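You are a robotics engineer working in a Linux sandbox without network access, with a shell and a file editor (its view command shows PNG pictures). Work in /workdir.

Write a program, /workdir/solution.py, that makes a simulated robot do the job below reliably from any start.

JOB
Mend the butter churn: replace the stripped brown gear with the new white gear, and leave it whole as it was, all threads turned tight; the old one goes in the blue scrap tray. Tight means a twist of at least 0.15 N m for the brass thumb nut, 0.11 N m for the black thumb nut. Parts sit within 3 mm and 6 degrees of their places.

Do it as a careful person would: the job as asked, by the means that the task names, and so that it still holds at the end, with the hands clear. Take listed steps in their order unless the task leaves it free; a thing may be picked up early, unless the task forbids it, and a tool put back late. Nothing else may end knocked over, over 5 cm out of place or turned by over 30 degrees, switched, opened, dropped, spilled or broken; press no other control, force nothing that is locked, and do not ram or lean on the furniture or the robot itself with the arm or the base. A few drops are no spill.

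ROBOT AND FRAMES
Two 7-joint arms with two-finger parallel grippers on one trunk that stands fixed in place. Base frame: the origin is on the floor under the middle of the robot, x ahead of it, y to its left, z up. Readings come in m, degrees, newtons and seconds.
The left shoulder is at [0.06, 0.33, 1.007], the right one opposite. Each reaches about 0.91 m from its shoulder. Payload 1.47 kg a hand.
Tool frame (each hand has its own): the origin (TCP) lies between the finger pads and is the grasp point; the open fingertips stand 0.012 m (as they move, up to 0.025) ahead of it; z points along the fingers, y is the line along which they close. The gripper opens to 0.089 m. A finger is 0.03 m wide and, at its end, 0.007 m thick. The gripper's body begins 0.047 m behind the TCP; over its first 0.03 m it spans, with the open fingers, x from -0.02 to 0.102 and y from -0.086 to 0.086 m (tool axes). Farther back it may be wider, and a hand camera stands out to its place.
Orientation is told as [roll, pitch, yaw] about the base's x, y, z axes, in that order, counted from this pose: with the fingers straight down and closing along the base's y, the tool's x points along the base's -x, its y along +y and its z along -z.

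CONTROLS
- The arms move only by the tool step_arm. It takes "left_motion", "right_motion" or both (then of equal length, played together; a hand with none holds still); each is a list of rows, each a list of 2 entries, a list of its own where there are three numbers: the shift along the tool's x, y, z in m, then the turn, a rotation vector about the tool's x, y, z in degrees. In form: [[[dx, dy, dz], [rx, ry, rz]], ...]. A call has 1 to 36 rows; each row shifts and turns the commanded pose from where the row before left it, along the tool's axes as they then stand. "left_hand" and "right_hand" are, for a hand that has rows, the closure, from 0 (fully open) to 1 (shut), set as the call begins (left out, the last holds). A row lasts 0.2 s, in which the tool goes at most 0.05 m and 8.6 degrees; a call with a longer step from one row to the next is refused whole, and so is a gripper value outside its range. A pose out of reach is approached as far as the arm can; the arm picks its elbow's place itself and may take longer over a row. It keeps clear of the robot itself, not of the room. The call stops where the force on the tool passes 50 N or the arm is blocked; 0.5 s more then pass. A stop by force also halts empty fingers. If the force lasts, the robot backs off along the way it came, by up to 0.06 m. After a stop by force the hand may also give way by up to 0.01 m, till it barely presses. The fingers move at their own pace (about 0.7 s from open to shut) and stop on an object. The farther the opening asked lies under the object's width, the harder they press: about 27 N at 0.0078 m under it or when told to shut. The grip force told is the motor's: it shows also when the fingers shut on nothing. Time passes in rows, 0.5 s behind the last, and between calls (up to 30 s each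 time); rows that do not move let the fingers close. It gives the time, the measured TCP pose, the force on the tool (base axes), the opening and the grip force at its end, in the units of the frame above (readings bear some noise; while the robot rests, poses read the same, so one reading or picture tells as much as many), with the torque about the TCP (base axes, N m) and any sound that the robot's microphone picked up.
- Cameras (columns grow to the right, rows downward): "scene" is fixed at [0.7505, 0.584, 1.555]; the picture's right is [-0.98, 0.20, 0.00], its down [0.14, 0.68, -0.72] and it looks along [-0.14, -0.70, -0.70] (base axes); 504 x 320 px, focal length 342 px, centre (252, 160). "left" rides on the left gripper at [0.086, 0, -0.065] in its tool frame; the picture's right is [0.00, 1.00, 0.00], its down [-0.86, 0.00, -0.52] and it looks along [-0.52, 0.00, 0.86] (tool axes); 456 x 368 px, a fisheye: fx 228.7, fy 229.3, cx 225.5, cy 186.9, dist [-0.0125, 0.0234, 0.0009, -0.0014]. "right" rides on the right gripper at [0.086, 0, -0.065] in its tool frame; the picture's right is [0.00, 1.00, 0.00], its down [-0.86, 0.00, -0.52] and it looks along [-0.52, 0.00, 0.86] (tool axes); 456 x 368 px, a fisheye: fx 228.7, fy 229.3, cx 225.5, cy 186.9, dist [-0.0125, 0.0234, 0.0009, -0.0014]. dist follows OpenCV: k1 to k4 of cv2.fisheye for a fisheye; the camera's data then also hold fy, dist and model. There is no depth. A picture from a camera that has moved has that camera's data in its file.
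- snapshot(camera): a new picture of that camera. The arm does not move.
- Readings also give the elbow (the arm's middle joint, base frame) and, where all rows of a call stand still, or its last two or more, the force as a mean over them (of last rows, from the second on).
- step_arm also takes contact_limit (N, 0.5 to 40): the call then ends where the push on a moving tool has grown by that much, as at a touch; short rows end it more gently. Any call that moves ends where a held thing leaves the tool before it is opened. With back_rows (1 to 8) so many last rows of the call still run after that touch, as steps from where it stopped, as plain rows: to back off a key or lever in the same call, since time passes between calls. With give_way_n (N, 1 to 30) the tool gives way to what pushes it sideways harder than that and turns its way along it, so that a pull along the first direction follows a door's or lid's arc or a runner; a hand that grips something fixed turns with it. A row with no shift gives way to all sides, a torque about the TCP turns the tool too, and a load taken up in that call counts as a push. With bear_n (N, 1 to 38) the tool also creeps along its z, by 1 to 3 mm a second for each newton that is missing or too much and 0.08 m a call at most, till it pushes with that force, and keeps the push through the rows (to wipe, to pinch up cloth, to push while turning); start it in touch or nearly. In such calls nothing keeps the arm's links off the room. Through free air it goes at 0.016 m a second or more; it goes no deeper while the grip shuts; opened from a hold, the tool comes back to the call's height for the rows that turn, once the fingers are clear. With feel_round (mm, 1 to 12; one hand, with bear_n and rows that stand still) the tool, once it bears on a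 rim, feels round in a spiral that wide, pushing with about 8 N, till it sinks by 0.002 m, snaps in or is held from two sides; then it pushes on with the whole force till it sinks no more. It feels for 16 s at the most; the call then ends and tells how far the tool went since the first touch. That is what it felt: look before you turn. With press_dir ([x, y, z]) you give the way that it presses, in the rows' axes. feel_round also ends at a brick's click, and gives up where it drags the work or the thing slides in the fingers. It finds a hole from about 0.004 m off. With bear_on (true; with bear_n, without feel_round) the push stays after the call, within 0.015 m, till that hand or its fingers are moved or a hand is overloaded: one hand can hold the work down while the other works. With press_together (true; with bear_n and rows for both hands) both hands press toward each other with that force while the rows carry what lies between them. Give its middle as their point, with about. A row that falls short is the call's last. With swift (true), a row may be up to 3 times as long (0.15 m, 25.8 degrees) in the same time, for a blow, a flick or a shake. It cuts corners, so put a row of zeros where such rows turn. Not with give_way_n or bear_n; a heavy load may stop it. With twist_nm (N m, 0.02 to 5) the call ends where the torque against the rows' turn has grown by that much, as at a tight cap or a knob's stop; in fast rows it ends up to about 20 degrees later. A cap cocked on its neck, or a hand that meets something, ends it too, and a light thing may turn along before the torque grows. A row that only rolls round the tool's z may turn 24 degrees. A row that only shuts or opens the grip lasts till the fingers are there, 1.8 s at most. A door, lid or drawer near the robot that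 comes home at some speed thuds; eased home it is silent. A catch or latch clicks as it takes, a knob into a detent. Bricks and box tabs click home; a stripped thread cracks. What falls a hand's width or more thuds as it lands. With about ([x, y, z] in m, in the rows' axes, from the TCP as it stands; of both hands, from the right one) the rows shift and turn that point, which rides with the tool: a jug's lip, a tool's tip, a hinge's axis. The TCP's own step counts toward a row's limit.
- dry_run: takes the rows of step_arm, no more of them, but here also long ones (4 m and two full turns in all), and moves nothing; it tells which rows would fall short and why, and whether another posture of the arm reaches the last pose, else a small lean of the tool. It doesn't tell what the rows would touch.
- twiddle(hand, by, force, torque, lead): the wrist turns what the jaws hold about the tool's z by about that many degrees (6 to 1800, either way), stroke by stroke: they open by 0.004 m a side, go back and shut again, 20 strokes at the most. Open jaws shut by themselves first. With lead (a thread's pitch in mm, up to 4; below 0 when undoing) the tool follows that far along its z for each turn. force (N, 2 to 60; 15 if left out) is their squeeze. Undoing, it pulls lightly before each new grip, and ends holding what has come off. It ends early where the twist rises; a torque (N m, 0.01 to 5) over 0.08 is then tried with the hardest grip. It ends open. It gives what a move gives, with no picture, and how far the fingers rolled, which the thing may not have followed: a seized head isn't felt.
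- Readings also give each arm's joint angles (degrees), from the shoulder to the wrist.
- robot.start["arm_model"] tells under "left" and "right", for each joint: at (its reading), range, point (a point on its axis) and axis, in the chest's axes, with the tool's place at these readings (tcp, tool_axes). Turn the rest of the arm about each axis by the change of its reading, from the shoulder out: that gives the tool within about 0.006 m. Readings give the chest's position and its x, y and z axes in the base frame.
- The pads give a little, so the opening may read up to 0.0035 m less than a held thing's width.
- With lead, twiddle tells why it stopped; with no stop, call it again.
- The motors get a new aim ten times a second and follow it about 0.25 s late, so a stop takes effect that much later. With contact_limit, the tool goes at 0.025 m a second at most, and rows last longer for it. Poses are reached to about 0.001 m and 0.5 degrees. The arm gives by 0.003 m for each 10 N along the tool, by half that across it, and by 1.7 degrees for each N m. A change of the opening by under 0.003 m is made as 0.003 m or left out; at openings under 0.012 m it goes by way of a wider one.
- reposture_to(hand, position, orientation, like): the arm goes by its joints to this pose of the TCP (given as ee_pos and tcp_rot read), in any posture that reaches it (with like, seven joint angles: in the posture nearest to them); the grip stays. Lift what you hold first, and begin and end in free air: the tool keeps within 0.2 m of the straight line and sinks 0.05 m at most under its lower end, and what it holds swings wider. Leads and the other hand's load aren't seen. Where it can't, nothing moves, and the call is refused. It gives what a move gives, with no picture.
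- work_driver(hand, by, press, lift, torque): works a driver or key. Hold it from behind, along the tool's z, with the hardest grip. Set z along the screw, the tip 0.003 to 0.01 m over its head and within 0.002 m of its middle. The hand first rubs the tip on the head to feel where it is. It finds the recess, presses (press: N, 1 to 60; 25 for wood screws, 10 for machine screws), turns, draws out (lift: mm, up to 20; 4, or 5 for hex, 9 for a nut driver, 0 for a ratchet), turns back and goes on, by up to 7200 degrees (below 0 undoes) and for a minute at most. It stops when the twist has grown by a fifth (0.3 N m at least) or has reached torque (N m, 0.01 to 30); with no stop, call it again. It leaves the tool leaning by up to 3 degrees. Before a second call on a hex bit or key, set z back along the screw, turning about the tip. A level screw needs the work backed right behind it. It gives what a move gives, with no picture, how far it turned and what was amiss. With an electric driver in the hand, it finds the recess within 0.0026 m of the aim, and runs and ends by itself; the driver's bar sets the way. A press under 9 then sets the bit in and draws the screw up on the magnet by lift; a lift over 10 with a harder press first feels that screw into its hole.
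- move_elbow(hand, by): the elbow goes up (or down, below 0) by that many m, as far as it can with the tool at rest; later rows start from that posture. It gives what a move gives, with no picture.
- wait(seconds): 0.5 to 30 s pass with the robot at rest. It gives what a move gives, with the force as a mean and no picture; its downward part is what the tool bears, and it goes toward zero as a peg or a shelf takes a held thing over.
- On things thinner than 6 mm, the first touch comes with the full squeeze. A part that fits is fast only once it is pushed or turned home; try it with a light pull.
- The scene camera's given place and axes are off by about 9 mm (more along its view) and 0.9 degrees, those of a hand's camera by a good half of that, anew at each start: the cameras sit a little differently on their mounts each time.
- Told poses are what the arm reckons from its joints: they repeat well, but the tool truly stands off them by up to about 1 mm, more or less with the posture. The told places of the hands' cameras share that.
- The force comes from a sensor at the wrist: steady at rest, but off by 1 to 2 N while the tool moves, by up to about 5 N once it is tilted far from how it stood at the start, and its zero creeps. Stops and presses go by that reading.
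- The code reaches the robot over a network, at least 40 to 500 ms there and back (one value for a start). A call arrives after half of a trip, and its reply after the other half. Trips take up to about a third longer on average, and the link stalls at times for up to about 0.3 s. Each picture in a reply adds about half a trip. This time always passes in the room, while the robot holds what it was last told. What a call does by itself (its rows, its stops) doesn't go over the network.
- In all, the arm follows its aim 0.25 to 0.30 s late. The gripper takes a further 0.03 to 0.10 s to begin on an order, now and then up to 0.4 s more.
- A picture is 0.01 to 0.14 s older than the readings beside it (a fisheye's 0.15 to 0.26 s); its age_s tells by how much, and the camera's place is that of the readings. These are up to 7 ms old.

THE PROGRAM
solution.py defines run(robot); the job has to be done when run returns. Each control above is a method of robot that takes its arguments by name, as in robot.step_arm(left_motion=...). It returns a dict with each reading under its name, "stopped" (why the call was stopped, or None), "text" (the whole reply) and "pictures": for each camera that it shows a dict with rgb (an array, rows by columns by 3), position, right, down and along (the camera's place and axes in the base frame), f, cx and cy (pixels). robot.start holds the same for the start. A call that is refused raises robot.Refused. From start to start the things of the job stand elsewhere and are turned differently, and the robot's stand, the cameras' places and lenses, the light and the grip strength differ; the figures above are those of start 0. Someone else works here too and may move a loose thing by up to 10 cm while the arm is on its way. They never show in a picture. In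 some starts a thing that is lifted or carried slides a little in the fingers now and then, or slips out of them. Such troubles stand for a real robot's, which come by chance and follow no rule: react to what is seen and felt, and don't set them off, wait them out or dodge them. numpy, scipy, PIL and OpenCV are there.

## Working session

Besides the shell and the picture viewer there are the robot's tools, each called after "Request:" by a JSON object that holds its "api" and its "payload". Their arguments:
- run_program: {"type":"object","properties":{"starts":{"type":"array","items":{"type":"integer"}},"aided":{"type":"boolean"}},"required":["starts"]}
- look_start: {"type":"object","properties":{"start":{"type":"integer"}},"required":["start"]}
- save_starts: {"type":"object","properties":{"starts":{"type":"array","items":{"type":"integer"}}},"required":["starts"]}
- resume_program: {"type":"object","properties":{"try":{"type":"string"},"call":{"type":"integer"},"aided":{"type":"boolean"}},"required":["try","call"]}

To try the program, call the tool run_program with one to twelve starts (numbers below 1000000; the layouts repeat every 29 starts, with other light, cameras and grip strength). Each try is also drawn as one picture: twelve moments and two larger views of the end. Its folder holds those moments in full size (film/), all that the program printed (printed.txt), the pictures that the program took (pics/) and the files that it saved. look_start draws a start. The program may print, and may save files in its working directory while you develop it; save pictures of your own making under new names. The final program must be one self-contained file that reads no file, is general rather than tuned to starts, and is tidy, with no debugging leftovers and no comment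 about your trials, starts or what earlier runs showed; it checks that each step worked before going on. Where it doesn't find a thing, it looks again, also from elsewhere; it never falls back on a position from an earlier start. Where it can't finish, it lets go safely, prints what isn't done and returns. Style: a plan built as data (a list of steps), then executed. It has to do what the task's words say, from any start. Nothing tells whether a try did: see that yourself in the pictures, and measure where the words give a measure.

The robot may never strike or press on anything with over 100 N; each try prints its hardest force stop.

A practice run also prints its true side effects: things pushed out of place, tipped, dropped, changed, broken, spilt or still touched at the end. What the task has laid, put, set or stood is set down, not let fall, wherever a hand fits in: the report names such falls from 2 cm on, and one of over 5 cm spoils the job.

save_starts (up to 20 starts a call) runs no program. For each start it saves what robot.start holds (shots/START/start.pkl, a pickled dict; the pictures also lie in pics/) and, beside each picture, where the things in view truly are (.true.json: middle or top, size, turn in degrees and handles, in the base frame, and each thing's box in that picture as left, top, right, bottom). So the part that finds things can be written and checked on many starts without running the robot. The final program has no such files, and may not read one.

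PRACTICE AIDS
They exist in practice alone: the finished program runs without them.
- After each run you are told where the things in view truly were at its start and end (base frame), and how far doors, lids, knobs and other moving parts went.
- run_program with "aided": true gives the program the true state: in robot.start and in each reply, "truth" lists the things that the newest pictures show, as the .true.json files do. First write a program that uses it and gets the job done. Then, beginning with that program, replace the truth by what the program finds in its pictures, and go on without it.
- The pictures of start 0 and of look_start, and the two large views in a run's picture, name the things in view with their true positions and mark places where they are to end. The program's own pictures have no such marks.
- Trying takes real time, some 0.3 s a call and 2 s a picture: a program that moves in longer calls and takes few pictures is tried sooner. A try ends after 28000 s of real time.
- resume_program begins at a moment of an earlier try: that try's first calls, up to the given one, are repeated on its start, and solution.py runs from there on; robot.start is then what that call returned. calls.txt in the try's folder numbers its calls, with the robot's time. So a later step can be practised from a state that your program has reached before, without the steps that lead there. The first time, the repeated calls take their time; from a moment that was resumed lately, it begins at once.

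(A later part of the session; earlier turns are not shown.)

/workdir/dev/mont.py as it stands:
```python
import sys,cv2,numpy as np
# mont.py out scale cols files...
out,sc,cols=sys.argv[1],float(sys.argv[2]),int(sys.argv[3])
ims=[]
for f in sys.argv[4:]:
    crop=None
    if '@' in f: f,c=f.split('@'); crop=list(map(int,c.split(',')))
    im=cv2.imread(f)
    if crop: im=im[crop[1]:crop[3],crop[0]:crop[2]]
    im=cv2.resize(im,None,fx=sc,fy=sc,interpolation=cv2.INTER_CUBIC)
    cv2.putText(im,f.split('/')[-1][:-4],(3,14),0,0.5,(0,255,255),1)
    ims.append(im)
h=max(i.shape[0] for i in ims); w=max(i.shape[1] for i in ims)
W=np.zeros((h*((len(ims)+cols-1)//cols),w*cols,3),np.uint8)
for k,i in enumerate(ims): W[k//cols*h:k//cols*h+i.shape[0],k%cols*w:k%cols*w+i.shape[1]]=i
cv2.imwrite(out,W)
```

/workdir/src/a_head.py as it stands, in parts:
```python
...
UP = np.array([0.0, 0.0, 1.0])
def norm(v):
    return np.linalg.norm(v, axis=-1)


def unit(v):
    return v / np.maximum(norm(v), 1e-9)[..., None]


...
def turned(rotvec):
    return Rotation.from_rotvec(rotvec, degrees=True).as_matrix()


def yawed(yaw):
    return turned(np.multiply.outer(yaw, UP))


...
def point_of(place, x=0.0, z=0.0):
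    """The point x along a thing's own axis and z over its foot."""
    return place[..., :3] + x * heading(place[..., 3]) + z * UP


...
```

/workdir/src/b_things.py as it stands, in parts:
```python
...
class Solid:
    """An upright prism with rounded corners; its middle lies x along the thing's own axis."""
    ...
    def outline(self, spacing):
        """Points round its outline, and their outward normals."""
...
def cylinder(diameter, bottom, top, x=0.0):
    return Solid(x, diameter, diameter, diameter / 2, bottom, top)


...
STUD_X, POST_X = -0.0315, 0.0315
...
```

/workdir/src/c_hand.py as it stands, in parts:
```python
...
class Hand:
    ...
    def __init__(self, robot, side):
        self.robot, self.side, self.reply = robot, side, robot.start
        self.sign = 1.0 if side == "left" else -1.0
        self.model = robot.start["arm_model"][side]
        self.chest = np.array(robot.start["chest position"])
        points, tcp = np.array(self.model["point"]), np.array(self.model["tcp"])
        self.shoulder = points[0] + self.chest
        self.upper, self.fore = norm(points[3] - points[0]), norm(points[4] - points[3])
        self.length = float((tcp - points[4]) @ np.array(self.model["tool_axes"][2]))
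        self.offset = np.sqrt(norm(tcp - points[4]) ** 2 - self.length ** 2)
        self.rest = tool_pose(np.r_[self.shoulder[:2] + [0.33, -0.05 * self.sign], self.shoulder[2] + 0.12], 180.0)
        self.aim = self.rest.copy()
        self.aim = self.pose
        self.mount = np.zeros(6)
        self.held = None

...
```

Request:
{"api": "run_program", "payload": {"starts": [0,17,24], "aided": true}}

```text
start 0: the program ran to its end; ended at 57 s after 27 calls; force stops 0; side effects: none; picture: runs/018_start0/film.png
truly, at the start (base frame, m): butter churn middle [0.626, -0.189, 0.855], turned -106.0 degrees; new white gear middle [0.843, 0.022, 0.77], turned 73.0 degrees; gear cover middle [0.615, -0.227, 0.917], turned -106.0 degrees; churn crank middle [0.6, -0.281, 0.963], turned -106.0 degrees; brass thumb nut middle [0.626, -0.19, 0.929], turned -106.0 degrees; black thumb nut middle [0.609, -0.251, 0.969], turned -106.0 degrees; stripped brown gear middle [0.609, -0.251, 0.93], turned -106.0 degrees; churn scrap top [0.619, 0.16, 0.744], turned -95.0 degrees; blue scrap tray middle [0.619, 0.16, 0.751], turned -95.0 degrees
truly, at the end (base frame, m): butter churn middle [0.626, -0.189, 0.855], turned -106.0 degrees; new white gear middle [0.843, 0.022, 0.77], turned 73.0 degrees; gear cover middle [0.615, -0.227, 0.917], turned -106.0 degrees; churn crank middle [0.6, -0.281, 0.963], turned -106.0 degrees; brass thumb nut middle [0.626, -0.19, 0.929], turned -106.0 degrees; black thumb nut middle [0.609, -0.251, 0.969], turned -106.0 degrees; stripped brown gear middle [0.609, -0.251, 0.93], turned -106.0 degrees; churn scrap top [0.619, 0.16, 0.744], turned -95.0 degrees; blue scrap tray middle [0.619, 0.16, 0.751],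 turned -95.0 degrees
truly, parts that move: wheelie bin lid turns from 0 (shut) to 110 (open) degrees: -0 at the start, -0 to -0 on the way, -0 at the end
None
survey [-0.      0.      0.0004  0.      0.      0.    ] [  6.1 -16.   -5.2 114.9  -2.3  51.1   1.6]
None
survey [-0.      0.0001 -0.0002  0.0512  0.0001 -0.0367] [ 12.6  -5.2  14.7 103.2 -14.6  55.8  32.9]
None
survey [-0.      0.     -0.0001  0.0359  0.0001 -0.0257] [ 33.6  27.5  22.7  60.7 -34.7  76.   55.5]
0 30 5 0.2 None
churn [-0.0003  0.0001 -0.0006 -0.0701 -0.0811  0.0694] [ 15.3 -29.8  -4.6 147.2  -4.2  32.6   3.1]
0 30 33 0.2 None
churn [ 2.000e-04 -1.000e-04 -3.000e-04 -3.040e-02 -7.020e-02  1.207e-01] [ 16.5  -8.4  -5.9 128.6  -1.5  29.8   1.1]
-135 0 15 0.2 None
churn [-0.0004  0.0003  0.     -0.1223 -0.0286 -0.0088] [ 18.3  23.4  -7.6  71.6   3.   85.2 135.8]
-45 0 5 0.2 None
churn [-1.000e-04 -2.000e-04  1.000e-04  1.944e-01  3.790e-02 -4.550e-02] [14.   7.6  2.1 93.  -0.3 79.3 50.3]
45 0 5 0.2 None
churn [ 3.000e-04  4.000e-04  2.000e-04 -7.380e-02 -9.300e-02 -2.051e-01] [  3.4   7.9   2.1  92.5  -0.5  79.7 -49.8]
135 0 15 0.2 None
churn [-1.000e-04 -4.000e-04  0.000e+00 -1.919e-01  3.610e-02  1.561e-01] [  -0.5   23.5   12.    71.7   -4.6   85.2 -134.3]
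None
tray [-2.00e-04  0.00e+00  1.00e-04  3.40e-02 -8.43e-02 -1.40e-01] [ 13.3 -17.6   3.4 136.8   2.3  35.9  -1.6]
None
tray [-0.      0.0002  0.0002  0.003   0.0111 -0.0728] [ 10.3  13.6  -9.3 111.   21.   53.6 -87.9]
None
tray [ 1.000e-04  2.000e-04 -3.000e-04  6.600e-03 -3.520e-02  1.026e-01] [ 44.8  13.8 -13.6 111.4 -14.4  52.2  83.4]

start 17: the program crashed; ended at 43 s after 21 calls; force stops 0; side effects: none; picture: runs/018_start17/film.png
truly, at the start (base frame, m): butter churn middle [0.724, -0.166, 0.855], turned -103.0 degrees; new white gear middle [0.853, -0.109, 0.77], turned 47.0 degrees; gear cover middle [0.715, -0.205, 0.917], turned -103.0 degrees; churn crank middle [0.703, -0.26, 0.963], turned -103.0 degrees; brass thumb nut middle [0.723, -0.167, 0.929], turned -103.0 degrees; black thumb nut middle [0.71, -0.229, 0.969], turned -103.0 degrees; stripped brown gear middle [0.71, -0.229, 0.93], turned -103.0 degrees; churn scrap top [0.717, 0.314, 0.744], turned -105.0 degrees
truly, at the end (base frame, m): butter churn middle [0.724, -0.166, 0.855], turned -103.0 degrees; new white gear middle [0.853, -0.109, 0.77], turned 47.0 degrees; gear cover middle [0.715, -0.205, 0.917], turned -103.0 degrees; churn crank middle [0.703, -0.26, 0.963], turned -103.0 degrees; brass thumb nut middle [0.723, -0.167, 0.929], turned -103.0 degrees; black thumb nut middle [0.71, -0.229, 0.969], turned -103.0 degrees; churn scrap top [0.717, 0.314, 0.744], turned -105.0 degrees
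None
survey [-1.00e-04 -4.00e-04 -2.00e-04 -7.00e-02 -2.10e-01 -3.63e-02] [  6.2 -15.8  -5.4 114.7  -2.3  51.3   1.6]
None
survey [-0.0002  0.0004  0.     -0.0112  0.1331  0.1207] [ 12.7  -5.4  14.6 103.4 -14.6  55.4  33.1]
None
survey [-0.0003 -0.0001 -0.0005 -0.0457 -0.047  -0.0619] [ 33.5  27.3  22.7  61.  -34.6  75.8  55.7]
0 30 5 0.2 None
churn [ 3.000e-04 -1.000e-04  3.000e-04 -2.830e-02  6.530e-02 -1.577e-01] [  6.5  -8.6   4.1 128.9   0.9  29.7  -0.7]
0 30 33 0.2 None
churn [ 3.000e-04  1.000e-04  2.000e-04  3.140e-02  5.280e-02 -1.463e-01] [  6.7  10.8   4.4 106.2  -1.8  33.    1.3]
-135 0 33 0.2 None
churn [ 0.0001  0.0003 -0.0003  0.0698 -0.0612 -0.0231] [ 14.2  39.6 -13.   46.6   8.2  94.7 128.8]
-45 0 5 0.2 None
churn [-1.00e-04 -2.00e-04  4.00e-04  4.91e-02  1.30e-01  4.47e-02] [14.4 32.2  1.4 57.9 -0.6 89.7 49.6]
45 0 5 0.2 None
churn [ 0.0003 -0.0001 -0.      0.0342  0.0978  0.0969] [ -1.3  32.9  12.9  57.5  -6.8  90.1 -46.3]
135 0 33 0.2 None
churn [-4.000e-04  3.000e-04  1.000e-04  2.380e-02 -3.690e-02  1.375e-01] [   1.2   40.8   26.5   46.7  -16.8   95.5 -125.7]
Traceback (most recent call last):
  File "solution.py", line 394, in run
    c = np.array(T["blue scrap tray"]["centre"]); out = L.outward(c)
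                 ~^^^^^^^^^^^^^^^^^^^
KeyError: 'blue scrap tray'

start 24: the program ran to its end; ended at 64 s after 27 calls; force stops 0; side effects: none; picture: runs/018_start24/film.png
truly, at the start (base frame, m): butter churn middle [0.675, -0.022, 0.855], turned -110.0 degrees; new white gear middle [0.848, 0.102, 0.77], turned 49.0 degrees; gear cover middle [0.662, -0.059, 0.917], turned -110.0 degrees; churn crank middle [0.643, -0.112, 0.963], turned -110.0 degrees; brass thumb nut middle [0.675, -0.024, 0.929], turned -110.0 degrees; black thumb nut middle [0.653, -0.083, 0.969], turned -110.0 degrees; stripped brown gear middle [0.653, -0.083, 0.93], turned -110.0 degrees; churn scrap top [0.662, 0.239, 0.744], turned -57.0 degrees
truly, at the end (base frame, m): butter churn middle [0.675, -0.022, 0.855], turned -110.0 degrees; new white gear middle [0.848, 0.102, 0.77], turned 49.0 degrees; gear cover middle [0.662, -0.059, 0.917], turned -110.0 degrees; churn crank middle [0.643, -0.112, 0.963], turned -110.0 degrees; brass thumb nut middle [0.675, -0.024, 0.929], turned -110.0 degrees; black thumb nut middle [0.653, -0.083, 0.969], turned -110.0 degrees; stripped brown gear middle [0.653, -0.083, 0.93], turned -110.0 degrees; churn scrap top [0.662, 0.239, 0.744], turned -57.0 degrees; blue scrap tray middle [0.662, 0.239, 0.751], turned -57.0 degrees
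None
survey [ 0.0002 -0.0003 -0.0002  0.     -0.14    0.    ] [  4.4 -15.8  -3.8 114.7  -1.7  51.2   1.2]
None
survey [-0.0002  0.     -0.0002  0.     -0.098   0.    ] [ 11.   -5.2  16.2 103.1 -14.4  55.8  32.8]
None
survey [-0.0004  0.     -0.0005 -0.0512  0.0015  0.0367] [ 32.6  27.4  24.1  61.2 -35.4  75.8  56.1]
0 30 5 0.2 None
churn [ 0.000e+00 -2.000e-04  1.000e-04  3.840e-02  1.275e-01  3.800e-02] [ 10.5 -10.4  13.4 130.5   4.7  29.4  -3.5]
0 30 33 0.2 None
churn [ 0.0003 -0.0001  0.0001  0.0783 -0.0232 -0.0645] [ 10.6   9.8  14.4 107.8  -4.5  32.8   2.9]
-135 0 33 0.2 None
churn [ 0.0001  0.0006  0.0001  0.0784 -0.0992 -0.0375] [ 23.4  36.5  -3.6  50.9   2.1  92.8 131.2]
-45 0 5 0.2 None
churn [ 1.000e-04 -0.000e+00  1.000e-04 -8.500e-02  1.765e-01  3.010e-02] [22.2 30.6 10.7 60.9 -5.5 88.8 52.4]
45 0 5 0.2 None
churn [-1.000e-04 -3.000e-04  3.000e-04 -1.298e-01  1.889e-01 -3.900e-03] [  6.4  31.4  21.8  61.1 -11.3  89.1 -43.8]
135 0 33 0.2 None
churn [ 0.0002  0.0003  0.0002  0.1894 -0.0453 -0.0431] [   9.8   39.8   34.9   50.6  -21.6   94.7 -123.3]
None
tray [-0.0001 -0.0003  0.0003 -0.0091  0.0665 -0.0621] [ 9.600e+00 -1.280e+01 -1.000e+00  1.325e+02 -2.000e-01  3.520e+01
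  1.000e-01]
None
tray [-2.000e-04  1.000e-04 -1.000e-04  7.550e-02 -1.224e-01  2.000e-04] [  2.3  18.   -9.3 105.   21.2  55.4 -86.8]
None
tray [0.0002 0.0003 0.0001 0.0072 0.0397 0.0436] [ 36.   13.2 -13.8  92.6 -12.   70.8  77.7]
```

```bash
cd /workdir && ls runs/018_start17/pics | head -30; python3 dev/mont.py /tmp/m1.png 0.9 5 $(ls runs/018_start17/pics/*right.png | tail -9) $(ls runs/018_start24/pics/*.png | tail -12 | sed -n '1,3p;10,12p')
```

```text
000_left.json
000_left.png
000_right.json
000_right.png
000_scene.json
000_scene.png
005_right.json
005_right.png
007_right.json
007_right.png
010_right.json
010_right.png
013_right.json
013_right.png
015_right.json
015_right.png
018_right.json
018_right.png
020_right.json
020_right.png
023_right.json
023_right.png
025_right.json
025_right.png
```

View /tmp/m1.png

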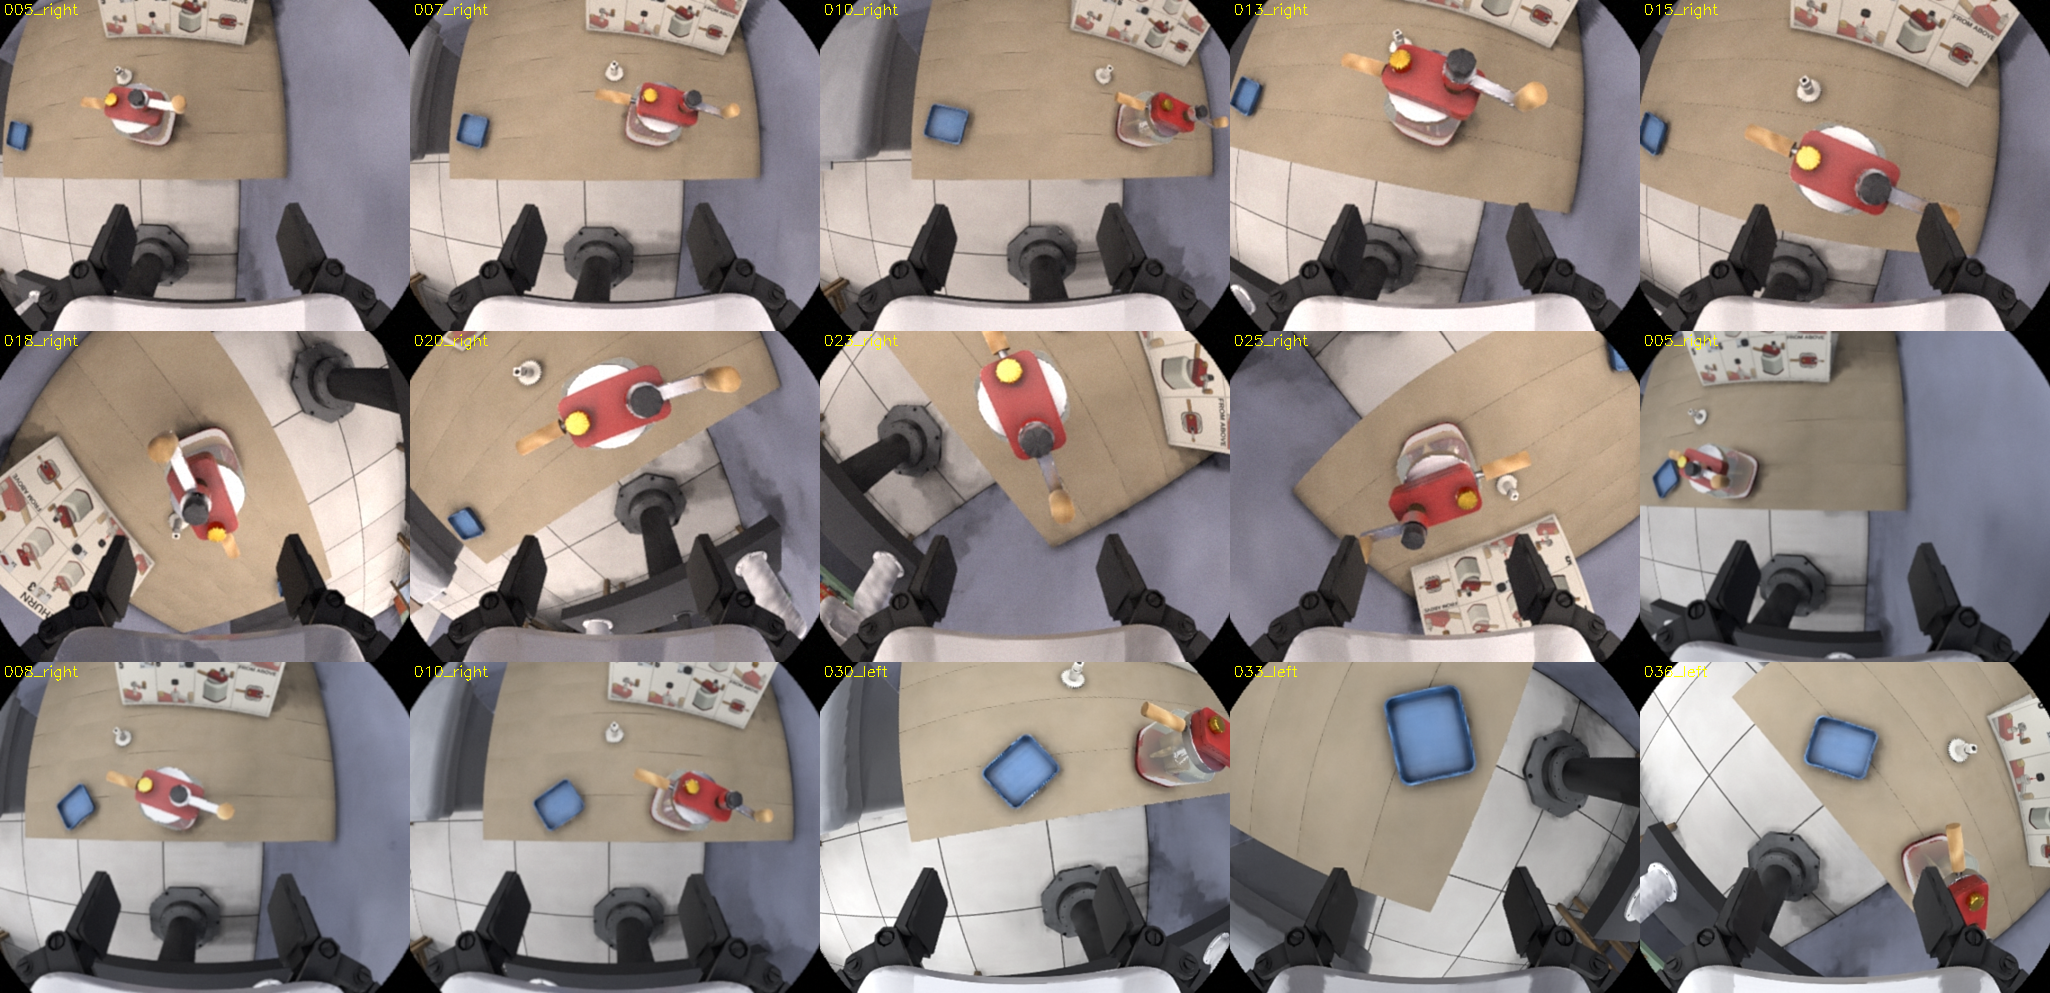

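```bash
cd /workdir && cat > src/d_vision.py <<'E'
# ---------------------------------------------------------------- seeing

# Colours are told against the table's wood.  Each has a contrast, for edges, and a share from 0 to 1, for areas.
COLOURS = {
    "red": ((1, -1, 0), lambda r, g, b: ramp(1 - g / r, 0.25, 0.45) * ramp(b / g, 0.6, 0.85)),
    "blue": ((-1, 0, 1), lambda r, g, b: ramp(1 - r / g, 0.2, 0.35)),
    "brass": ((0, 1, -1), lambda r, g, b: ramp(1 - b / g, 0.3, 0.5)),
    "amber": ((0, 1, -1), lambda r, g, b: ramp(1 - b / g, 0.06, 0.14) * ramp(b / g, 0.4, 0.55)),
    "grey": ((-1, 0, 1), lambda r, g, b: ramp(1 - r / b, 0.07, 0.18) * ramp(r / g, 0.65, 0.8)),
    "black": ((-1, 0, 0), lambda r, g, b: ramp(0.85 - r, 0.0, 0.25) * ramp(1 - r / b, 0.05, 0.15)),
    "wood": ((0, 0, 0), lambda r, g, b: ramp(0.12 - np.hypot(1 - r / g, 1 - b / g), 0.0, 0.07))}
CAMERA_SLANT = 31.2     # between the hand camera's view and the fingers
FREE_VIEW = 40.0        # the fingers hide what lies farther than this from their own direction


def ramp(value, low, high):
    return np.clip((value - low) / (high - low), 0, 1)


def wood_colour(rgb):
    """The colour of the largest warm area of a picture."""
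    pixels = cv2.blur(rgb, (5, 5))[::4, ::4].reshape(-1, 3)
    pixels = pixels[(pixels[:, 1] > 50) & (pixels[:, 1] > 0.72 * pixels[:, 0]) & (pixels[:, 2] > 0.6 * pixels[:, 1])]
    hues = pixels[:, ::2] / pixels[:, 1:2]
    warmth = hues[:, 0] - hues[:, 1]
    chosen = warmth > np.quantile(warmth, 0.8)
    for _ in range(4):
        chosen = norm(hues - np.median(hues[chosen], 0)) < 0.06
    hue = np.median(hues[chosen], 0)
    return np.median(pixels[chosen, 1]) * np.array([hue[0], 1.0, hue[1]])


class View:
    """A picture of a hand's camera.  The mount is the hand's correction to the camera's told place."""

    def __init__(self, picture, mount):
        self.picture, self.mount = picture, mount
        self.position = np.array(picture["position"])
        self.axes = Rotation.from_matrix(np.array([picture[k] for k in ("right", "down", "along")]).T).as_matrix()
        rgb = picture["rgb"].astype(np.float32)
        self.tint = (rgb / wood_colour(rgb)).astype(np.float32)
        self.hidden = np.zeros(rgb.shape[:2], np.uint8)

    @property
    def eye(self):
        return self.position + self.axes @ self.mount[:3]

    def rays(self, points):
        return (points - self.eye) @ self.axes @ turned(self.mount[3:])

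    def pixels(self, points):
        rays, lens = self.rays(points), self.picture
        angle = np.arctan2(norm(rays[..., :2]), rays[..., 2])
        radius = angle * np.polyval([*lens["dist"][::-1], 1.0], angle ** 2)
        return unit(rays[..., :2]) * radius[..., None] * [lens["f"], lens["fy"]] + [lens["cx"], lens["cy"]]

    def shows(self, points, free=FREE_VIEW):
        rays = self.rays(points)
        inside = norm(rays[..., :2]) < 1.6 * rays[..., 2]
        inside &= CAMERA_SLANT + np.degrees(np.arctan2(rays[..., 1], rays[..., 2])) < free
        return inside & (read(1.0 - self.hidden, self.pixels(points)) > 0.99)

    def hide(self, things):
        """Marks what these things cover, so that it isn't taken for something else."""
        self.hidden[:] = 0
        for thing in things:
            for solid in thing.solids:
                ring = solid.outline(0.005)[0] @ yawed(thing.place[3]).T + thing.place[:3]
                corners = np.vstack([ring + solid.bottom * UP, ring + solid.top * UP])
                if np.all(self.rays(corners)[:, 2] > 0):
                    cv2.fillConvexPoly(self.hidden, cv2.convexHull(self.pixels(corners).astype(np.int32)), 1)
        self.hidden = cv2.dilate(self.hidden, np.ones((5, 5), np.uint8))

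    def contrast(self, colour):
        return self.tint @ np.array(COLOURS[colour][0], np.float32)

    def share(self, colour):
        return COLOURS[colour][1](*cv2.split(cv2.GaussianBlur(self.tint, (0, 0), 0.8) + 0.03))

    def plan(self, colour, cells):
        """The share of a colour at each of these points, and 0 where they can't be seen."""
        return read(self.share(colour), self.pixels(cells)) * self.shows(cells)


def read(image, pixels):
    """The image's values between its pixels, and 0 outside it."""
    return ndimage.map_coordinates(image, [pixels[..., 1], pixels[..., 0]], order=1, output=np.float32)


def grid(low, high, cell, z=0.0):
    x, y = (np.arange(a, b, cell) for a, b in zip(low[:2], high[:2]))
    return np.stack(np.broadcast_arrays(x[:, None], y[None], z), -1)


def search(views, marks, cells, yaws, allowed=True):
    """The place, among level cells and yaws, at which the marks show best against their surroundings."""
    cell = cells[1, 0, 0] - cells[0, 0, 0]
    half = np.ceil((max(abs(mark.solid.x) + mark.solid.length / 2 for mark in marks) + 0.02) / cell) * cell
    window = grid([-half] * 2, [half + cell / 2] * 2, cell)
    plans = [[view.plan(mark.colour, cells + mark.solid.top * UP) for mark in marks] for view in views]
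    best = (-np.inf, None)
    for yaw in yaws:
        scores = np.zeros((len(views),) + cells.shape[:2])
        for k, mark in enumerate(marks):
            distance = mark.solid.distance((window + mark.solid.top * UP) @ yawed(yaw) + [0, 0, 0])
            inside, ring = distance <= 1e-9, (distance > 0.003) & (distance < 0.014)
            kernel = mark.weight * (inside / inside.sum() - mark.alone * ring / ring.sum())
            scores += [cv2.filter2D(plan[k], -1, kernel, borderType=cv2.BORDER_CONSTANT) for plan in plans]
        score = (scores.max(0) + 0.2 * scores.mean(0)) / 1.2 * allowed
        at = np.unravel_index(np.argmax(score), score.shape)
        best = max(best, (score[at], np.r_[cells[at], yaw]), key=lambda pair: pair[0])
    return best


def edges(view, marks, place, span, free):
    """Outline points of the marks, in the thing's frame, each with the edge found near it in the picture."""
    turn, found = yawed(place[3]), []
    steps = np.arange(-span - 1.0, span + 1.01, 0.25)
    for mark in marks:
        if not mark.edge:
            continue
        points, normals = mark.solid.outline(0.002)
        facing = np.sum(normals * ((view.eye - place[:3]) @ turn - points), 1) > 0
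        points[:, 2] = np.where(facing & (mark.edge == "solid"), mark.solid.bottom, mark.solid.top)
        world = points @ turn.T + place[:3]
        seen = view.shows(world, free) & ~(facing & (mark.edge == "far"))
        pixels = view.pixels(world)
        along = unit(view.pixels(world + 1e-4 * np.cross(UP, normals) @ turn.T) - pixels)
        across = np.stack([-along[:, 1], along[:, 0]], 1)
        across *= np.sign(np.sum(across * (view.pixels(world + 1e-4 * normals @ turn.T) - pixels), 1))[:, None]
        profile = read(view.contrast(mark.colour), pixels[:, None] + steps[:, None] * across[:, None])
        fall = -np.sign(mark.weight) * ndimage.gaussian_filter1d(profile, 3.0, axis=1, order=1, mode="nearest") * 4
        peak = 1 + np.argmax(fall[:, 1:-1] * (1 - 0.4 * (steps[1:-1] / steps[-1]) ** 2), 1)
        before, top, after = (fall[np.arange(len(peak)), peak + k] for k in (-1, 0, 1))
        offset = steps[peak] + 0.25 * np.clip((before - after) / np.minimum(2 * (before + after - 2 * top), -1e-9), -1, 1)
        weight = ramp(top, 0.01, 0.06) * (np.abs(offset) <= span)
        found.append(np.c_[points, pixels + offset[:, None] * across, across, weight][seen])
    return np.vstack(found)


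def fit(views, marks, place, free=(0, 1, 3), spans=(5, 3, 1.5), mount=False, hand_view=FREE_VIEW):
    """Moves a place, and the cameras' common mount if asked, till the marks' outlines lie on edges.

    Gives the place and the share of the outlines that does so.
    """
    free, start, place = list(free), place.copy(), place.copy()
    scale = np.r_[np.array([0.01, 0.01, 0.01, 10.0])[free], [0.005] * 3 * mount, [0.5] * 3 * mount]

    def misses(x):
        place[free] = start[free] + (x * scale)[:len(free)]
        if mount:
            views[0].mount[:] = (x * scale)[len(free):]
        return np.concatenate([np.sum((view.pixels(e[:, :3] @ yawed(place[3]).T + place[:3]) - e[:, 3:5]) * e[:, 5:7], 1)
                               for view, e in zip(views, found)])

    x = np.r_[np.zeros(len(free)), views[0].mount[:6 * mount]] / scale
    for span in spans:
        found = [edges(view, marks, place, span, hand_view) for view in views]
        weights = np.concatenate([e[:, 7] for e in found])
        if weights.sum() < 8:
            return start, 0.0
        x = least_squares(lambda x: np.r_[misses(x) * weights, 0.3 * x], x, loss="soft_l1", f_scale=0.15 * span).x
        off = misses(x)
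    return place, float(np.mean((np.abs(off) < 1.2) * weights))


E
cat >> src/b_things.py <<'E'
@dataclass(frozen=True)
class Mark:
    """A coloured piece of a thing, as the cameras see it."""
    solid: Solid
    colour: str
    weight: float = 1.0     # its part in the thing's score; below 0 where the colour is missing
    edge: str = "solid"     # what stands out: the "solid" silhouette, its "far" side, the "top" face, or nothing
    alone: float = 1.0      # how much the same colour round it counts against it


E
cat > /tmp/tv.py <<'E'
import pickle,sys,time
exec(''.join(open(f'/workdir/src/{f}.py').read() for f in ('a_head','b_things','c_hand','d_vision')))
np.set_printoptions(precision=4,suppress=True,linewidth=200)
ims=[]
for f in ['runs/007_start0/d0','runs/007_start0/d3','runs/009_start0/d7','runs/009_start0/d8','runs/010_start0/h0']:
    d=pickle.load(open(f'/workdir/{f}.pkl','rb')); p=d['pic'] if isinstance(d,dict) and 'pic' in d else None
    v=View(p,np.zeros(6))
    ims.append(np.hstack([p['rgb'][...,::-1]]+[cv2.cvtColor((v.share(c)*255).astype('u1'),cv2.COLOR_GRAY2BGR) for c in COLOURS]))
for f,k in [('018_start24',1),('018_start24',5),('018_start0',1),('018_start0',10)]:
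    p=pickle.load(open(f'/workdir/runs/{f}/log.pkl','rb'))['log'][k]['pic']; v=View(p,np.zeros(6))
    ims.append(np.hstack([p['rgb'][...,::-1]]+[cv2.cvtColor((v.share(c)*255).astype('u1'),cv2.COLOR_GRAY2BGR) for c in COLOURS]))
cv2.imwrite('/tmp/m.png',cv2.resize(np.vstack(ims),None,fx=0.55,fy=0.55,interpolation=cv2.INTER_AREA))
E
python3 /tmp/tv.py
```

```text
(no output)
```

View /tmp/m.png

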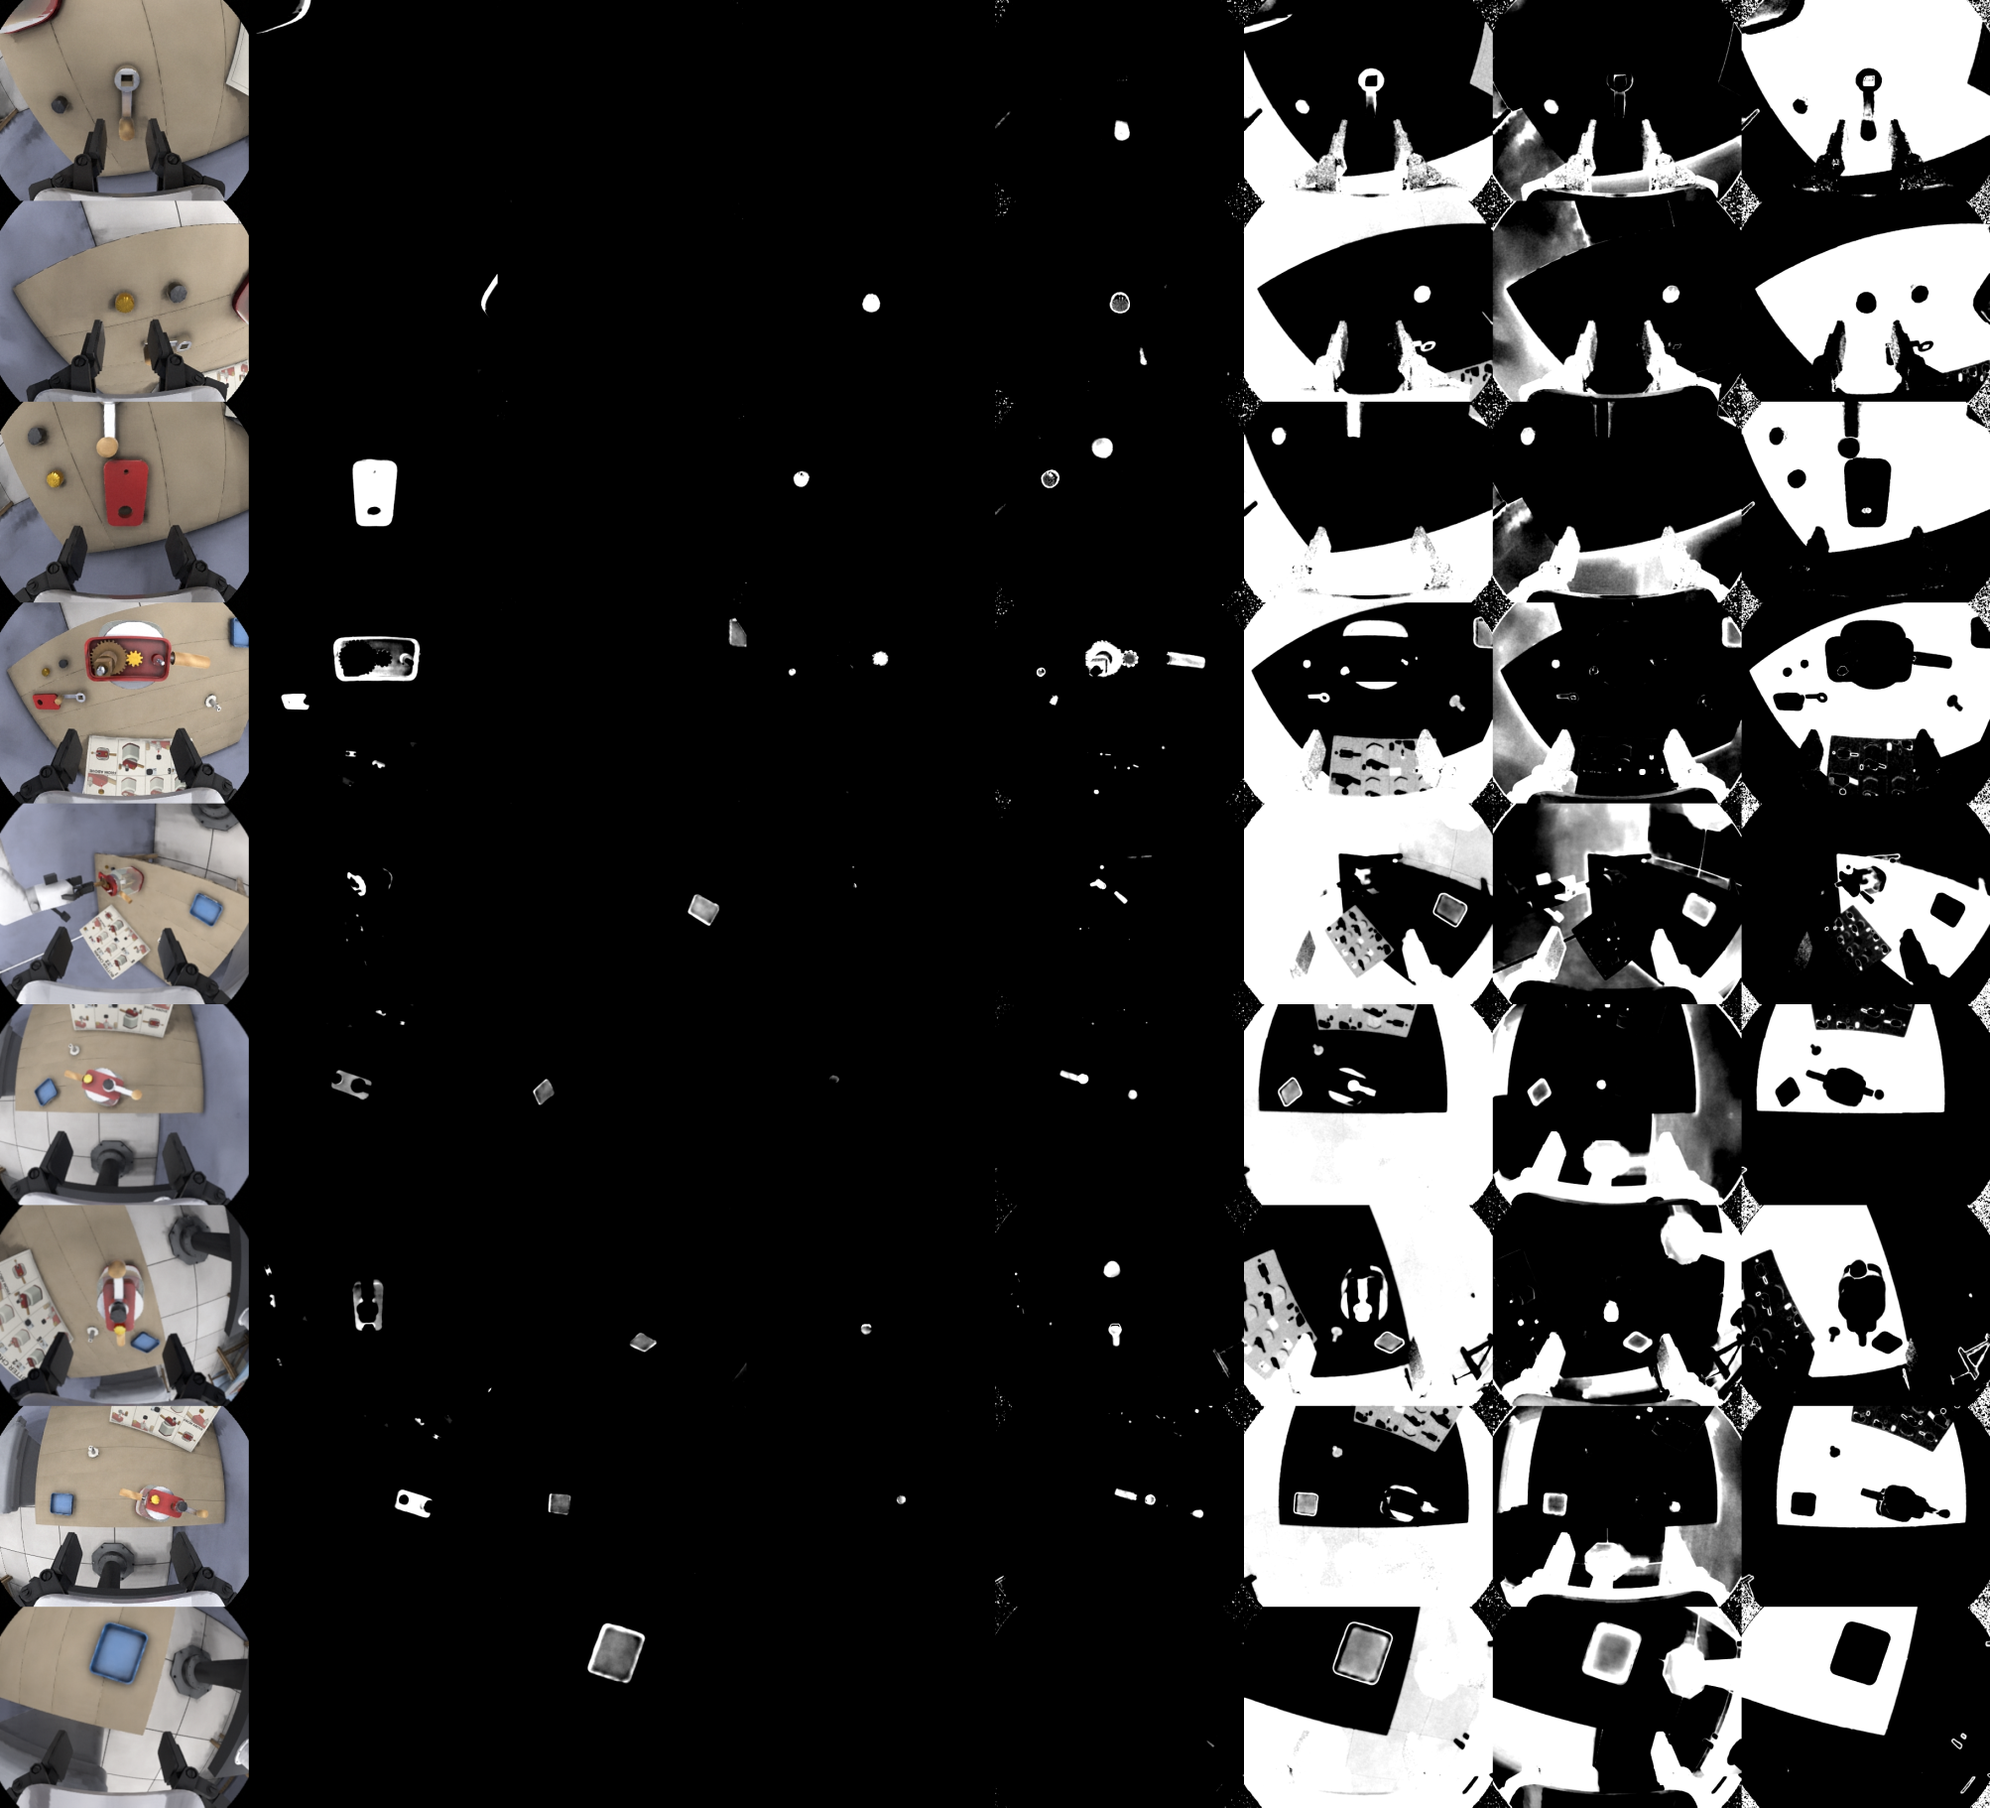

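```bash
cd /workdir && python3 - <<'E'
import re
s=open('src/d_vision.py').read()
a=s.index('COLOURS = {'); b=s.index('CAMERA_SLANT')
s=s[:a]+'''COLOURS = {
    "red": ((1, -1, 0), lambda r, g, b: ramp(1 - g / r, 0.14, 0.26) * ramp(b / g, 0.6, 0.85)),
    "blue": ((-1, 0, 1), lambda r, g, b: ramp(1 - r / g, 0.13, 0.22) * ramp(1 - r / b, 0.3, 0.4)),
    "brass": ((0, 1, -1), lambda r, g, b: ramp(1 - b / g, 0.18, 0.32)),
    "amber": ((0, 1, -1), lambda r, g, b: ramp(1 - b / g, 0.04, 0.11)),
    "grey": ((-1, 0, 1), lambda r, g, b: ramp(1 - r / b, 0.05, 0.13) * ramp(r / g, 0.7, 0.85)),
    "black": ((-1, 0, 0), lambda r, g, b: ramp(0.85 - r, 0.0, 0.25) * ramp(1 - r / b, 0.05, 0.13)),
    "wood": ((0, 0, 0), lambda r, g, b: ramp(0.11 - np.hypot(1 - r / g, 1 - b / g), 0.0, 0.06))}
'''+s[b:]
s=s.replace("mark.solid.distance((window + mark.solid.top * UP) @ yawed(yaw) + [0, 0, 0])","mark.solid.distance(window @ yawed(yaw) + mark.solid.top * UP)")
open('src/d_vision.py','w').write(s)
E
cat > dev/env.py <<'E'
import pickle,sys,time,glob,os
exec(''.join(open(f).read() for f in sorted(glob.glob('/workdir/src/*.py'))))
np.set_printoptions(precision=4,suppress=True,linewidth=200)
def tr(entry,name):
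    l=[t for t in entry['truth'] if t['name']==name]
    return l[0] if l else None
def draw(view,marks,place,span=1.5,scale=4,free=FREE_VIEW,pad=12):
    e=edges(view,marks,place,span,free)
    px=view.pixels(e[:,:3]@yawed(place[3]).T+place[:3])
    if len(px)==0: return np.zeros((50,50,3),'u1')
    lo=np.maximum(px.min(0).astype(int)-pad,0); hi=px.max(0).astype(int)+pad
    im=cv2.resize(np.ascontiguousarray(view.picture['rgb'][lo[1]:hi[1],lo[0]:hi[0],::-1]),None,fx=scale,fy=scale,interpolation=cv2.INTER_CUBIC)
    for p,q,w in zip(px,e[:,3:5],e[:,7]):
        cv2.circle(im,tuple(((p-lo+0.5)*scale*16).astype(int)),20,(0,255,0),-1,cv2.LINE_AA,4)
        if w>0.3: cv2.circle(im,tuple(((q-lo+0.5)*scale*16).astype(int)),14,(255,0,0),-1,cv2.LINE_AA,4)
    return im
def sheet(ims,path='/tmp/m.png',width=2000):
    rows=[[]]
    for im in ims:
        if sum(i.shape[1] for i in rows[-1])+im.shape[1]>width and rows[-1]: rows.append([])
        rows[-1].append(im)
    H=sum(max(i.shape[0] for i in r) for r in rows); W=np.zeros((H,max(sum(i.shape[1] for i in r) for r in rows),3),'u1'); y=0
    for r in rows:
        x=0
        for i in r: W[y:y+i.shape[0],x:x+i.shape[1]]=i; x+=i.shape[1]
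        y+=max(i.shape[0] for i in r)
    cv2.imwrite(path,W)
E
cat > /tmp/tc.py <<'E'
exec(open('/workdir/dev/env.py').read())
COV=Solid(0.0075,0.108,0.058,0.009,0.172,0.182)
marks=[Mark(COV,'red',0.6,'far'),Mark(Solid(-0.095,0.06,0.018,0.0,0.15,0.168),'amber',0.4,''),
 Mark(cylinder(0.024,0.182,0.197,STUD_X),'brass',0.01,'far'),Mark(cylinder(0.025,0.221,0.237,POST_X),'black',0.01,'solid')]
ims=[]
for f in ['018_start0','018_start24']:
    log=pickle.load(open(f'/workdir/runs/{f}/log.pkl','rb'))['log']
    m=np.zeros(6); V=[View(e['pic'],m) for e in log if e['side']=='right']
    t=time.time(); sc,pl=search(V[:3],marks[:2],grid([0.4,-0.7],[1.1,0.6],0.004,0.74),np.arange(0,360,10)); print(sc,pl,time.time()-t)
    t=time.time(); pl,q=fit(V[:3],marks,pl,free=(0,1,2,3),spans=(6,3,2)); print(pl,q)
    pl,q=fit(V,marks,pl,free=(0,1,2,3),spans=(12,8,5,3,1.5,1.5),mount=True); print(pl,q,m,time.time()-t)
    print('stud',point_of(pl,STUD_X),'post',point_of(pl,POST_X),tr(log[4],'brass thumb nut')['centre'],tr(log[4],'black thumb nut')['centre'],tr(log[4],'butter churn')['yaw'])
    for v in V:
        p,q=fit([v],marks,pl); print('   ',(p-pl)*[1000,1000,1000,1],round(q,2))
    ims+=[draw(v,marks,pl) for v in V[1:]]
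sheet(ims)
E
python3 /tmp/tc.py
```

```text
0.6875305962231425 [  0.624  -0.224   0.74  260.   ] 0.7272915840148926
[  0.6193  -0.2231   0.7388 254.2356] 0.8812706091703895
[  0.6178  -0.2206   0.7381 253.8895] 0.8424617181192642 [-0.0027  0.0009 -0.0007 -0.076  -0.072   0.2028] 0.5271008014678955
stud [ 0.6266 -0.1903  0.7381] post [ 0.6091 -0.2508  0.7381] [0.626, -0.19, 0.929] [0.609, -0.251, 0.969] -106.0
    [0.1624 0.6364 0.     0.1076] 0.93
    [-0.1123  0.251   0.      0.1985] 0.85
    [-0.0969 -0.7947  0.      0.0634] 0.93
    [ 0.3726  0.1097  0.     -0.194 ] 0.71
    [-0.0726 -0.1243  0.     -0.0269] 0.91
    [0.1306 0.3379 0.     0.0658] 0.8
    [-0.0952 -0.4109  0.     -0.0094] 0.86
    [-0.0785 -0.0468  0.     -0.1055] 0.86
    [0.1232 0.2471 0.     0.0549] 0.73
0.7895364868972037 [  0.664  -0.044   0.74  250.   ] 0.7179539203643799
[  0.6682  -0.0464   0.7395 250.1003] 0.7943828295739764
[  0.6658  -0.0523   0.7379 250.1568] 0.8400614543785779 [ 0.0053 -0.0011  0.0018 -0.5626  0.1494 -0.3034] 0.4682135581970215
stud [ 0.6765 -0.0226  0.7379] post [ 0.6551 -0.0819  0.7379] [0.675, -0.024, 0.929] [0.653, -0.083, 0.969] -110.0
    [0.0679 0.8548 0.     1.1535] 0.86
    [ 0.0456 -0.0458  0.     -0.1904] 0.93
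    [-0.0299 -0.1475  0.      0.6833] 0.84
    [ 0.6398 -0.3266  0.     -0.0297] 0.66
    [-0.2324 -0.1756  0.     -0.2551] 0.88
    [-0.3321 -0.9277  0.      0.0609] 0.86
    [-0.0557 -0.196   0.      0.0677] 0.83
    [-0.0435  0.1553  0.     -0.0552] 0.9
    [ 0.8383  0.1405  0.     -0.1117] 0.75
```

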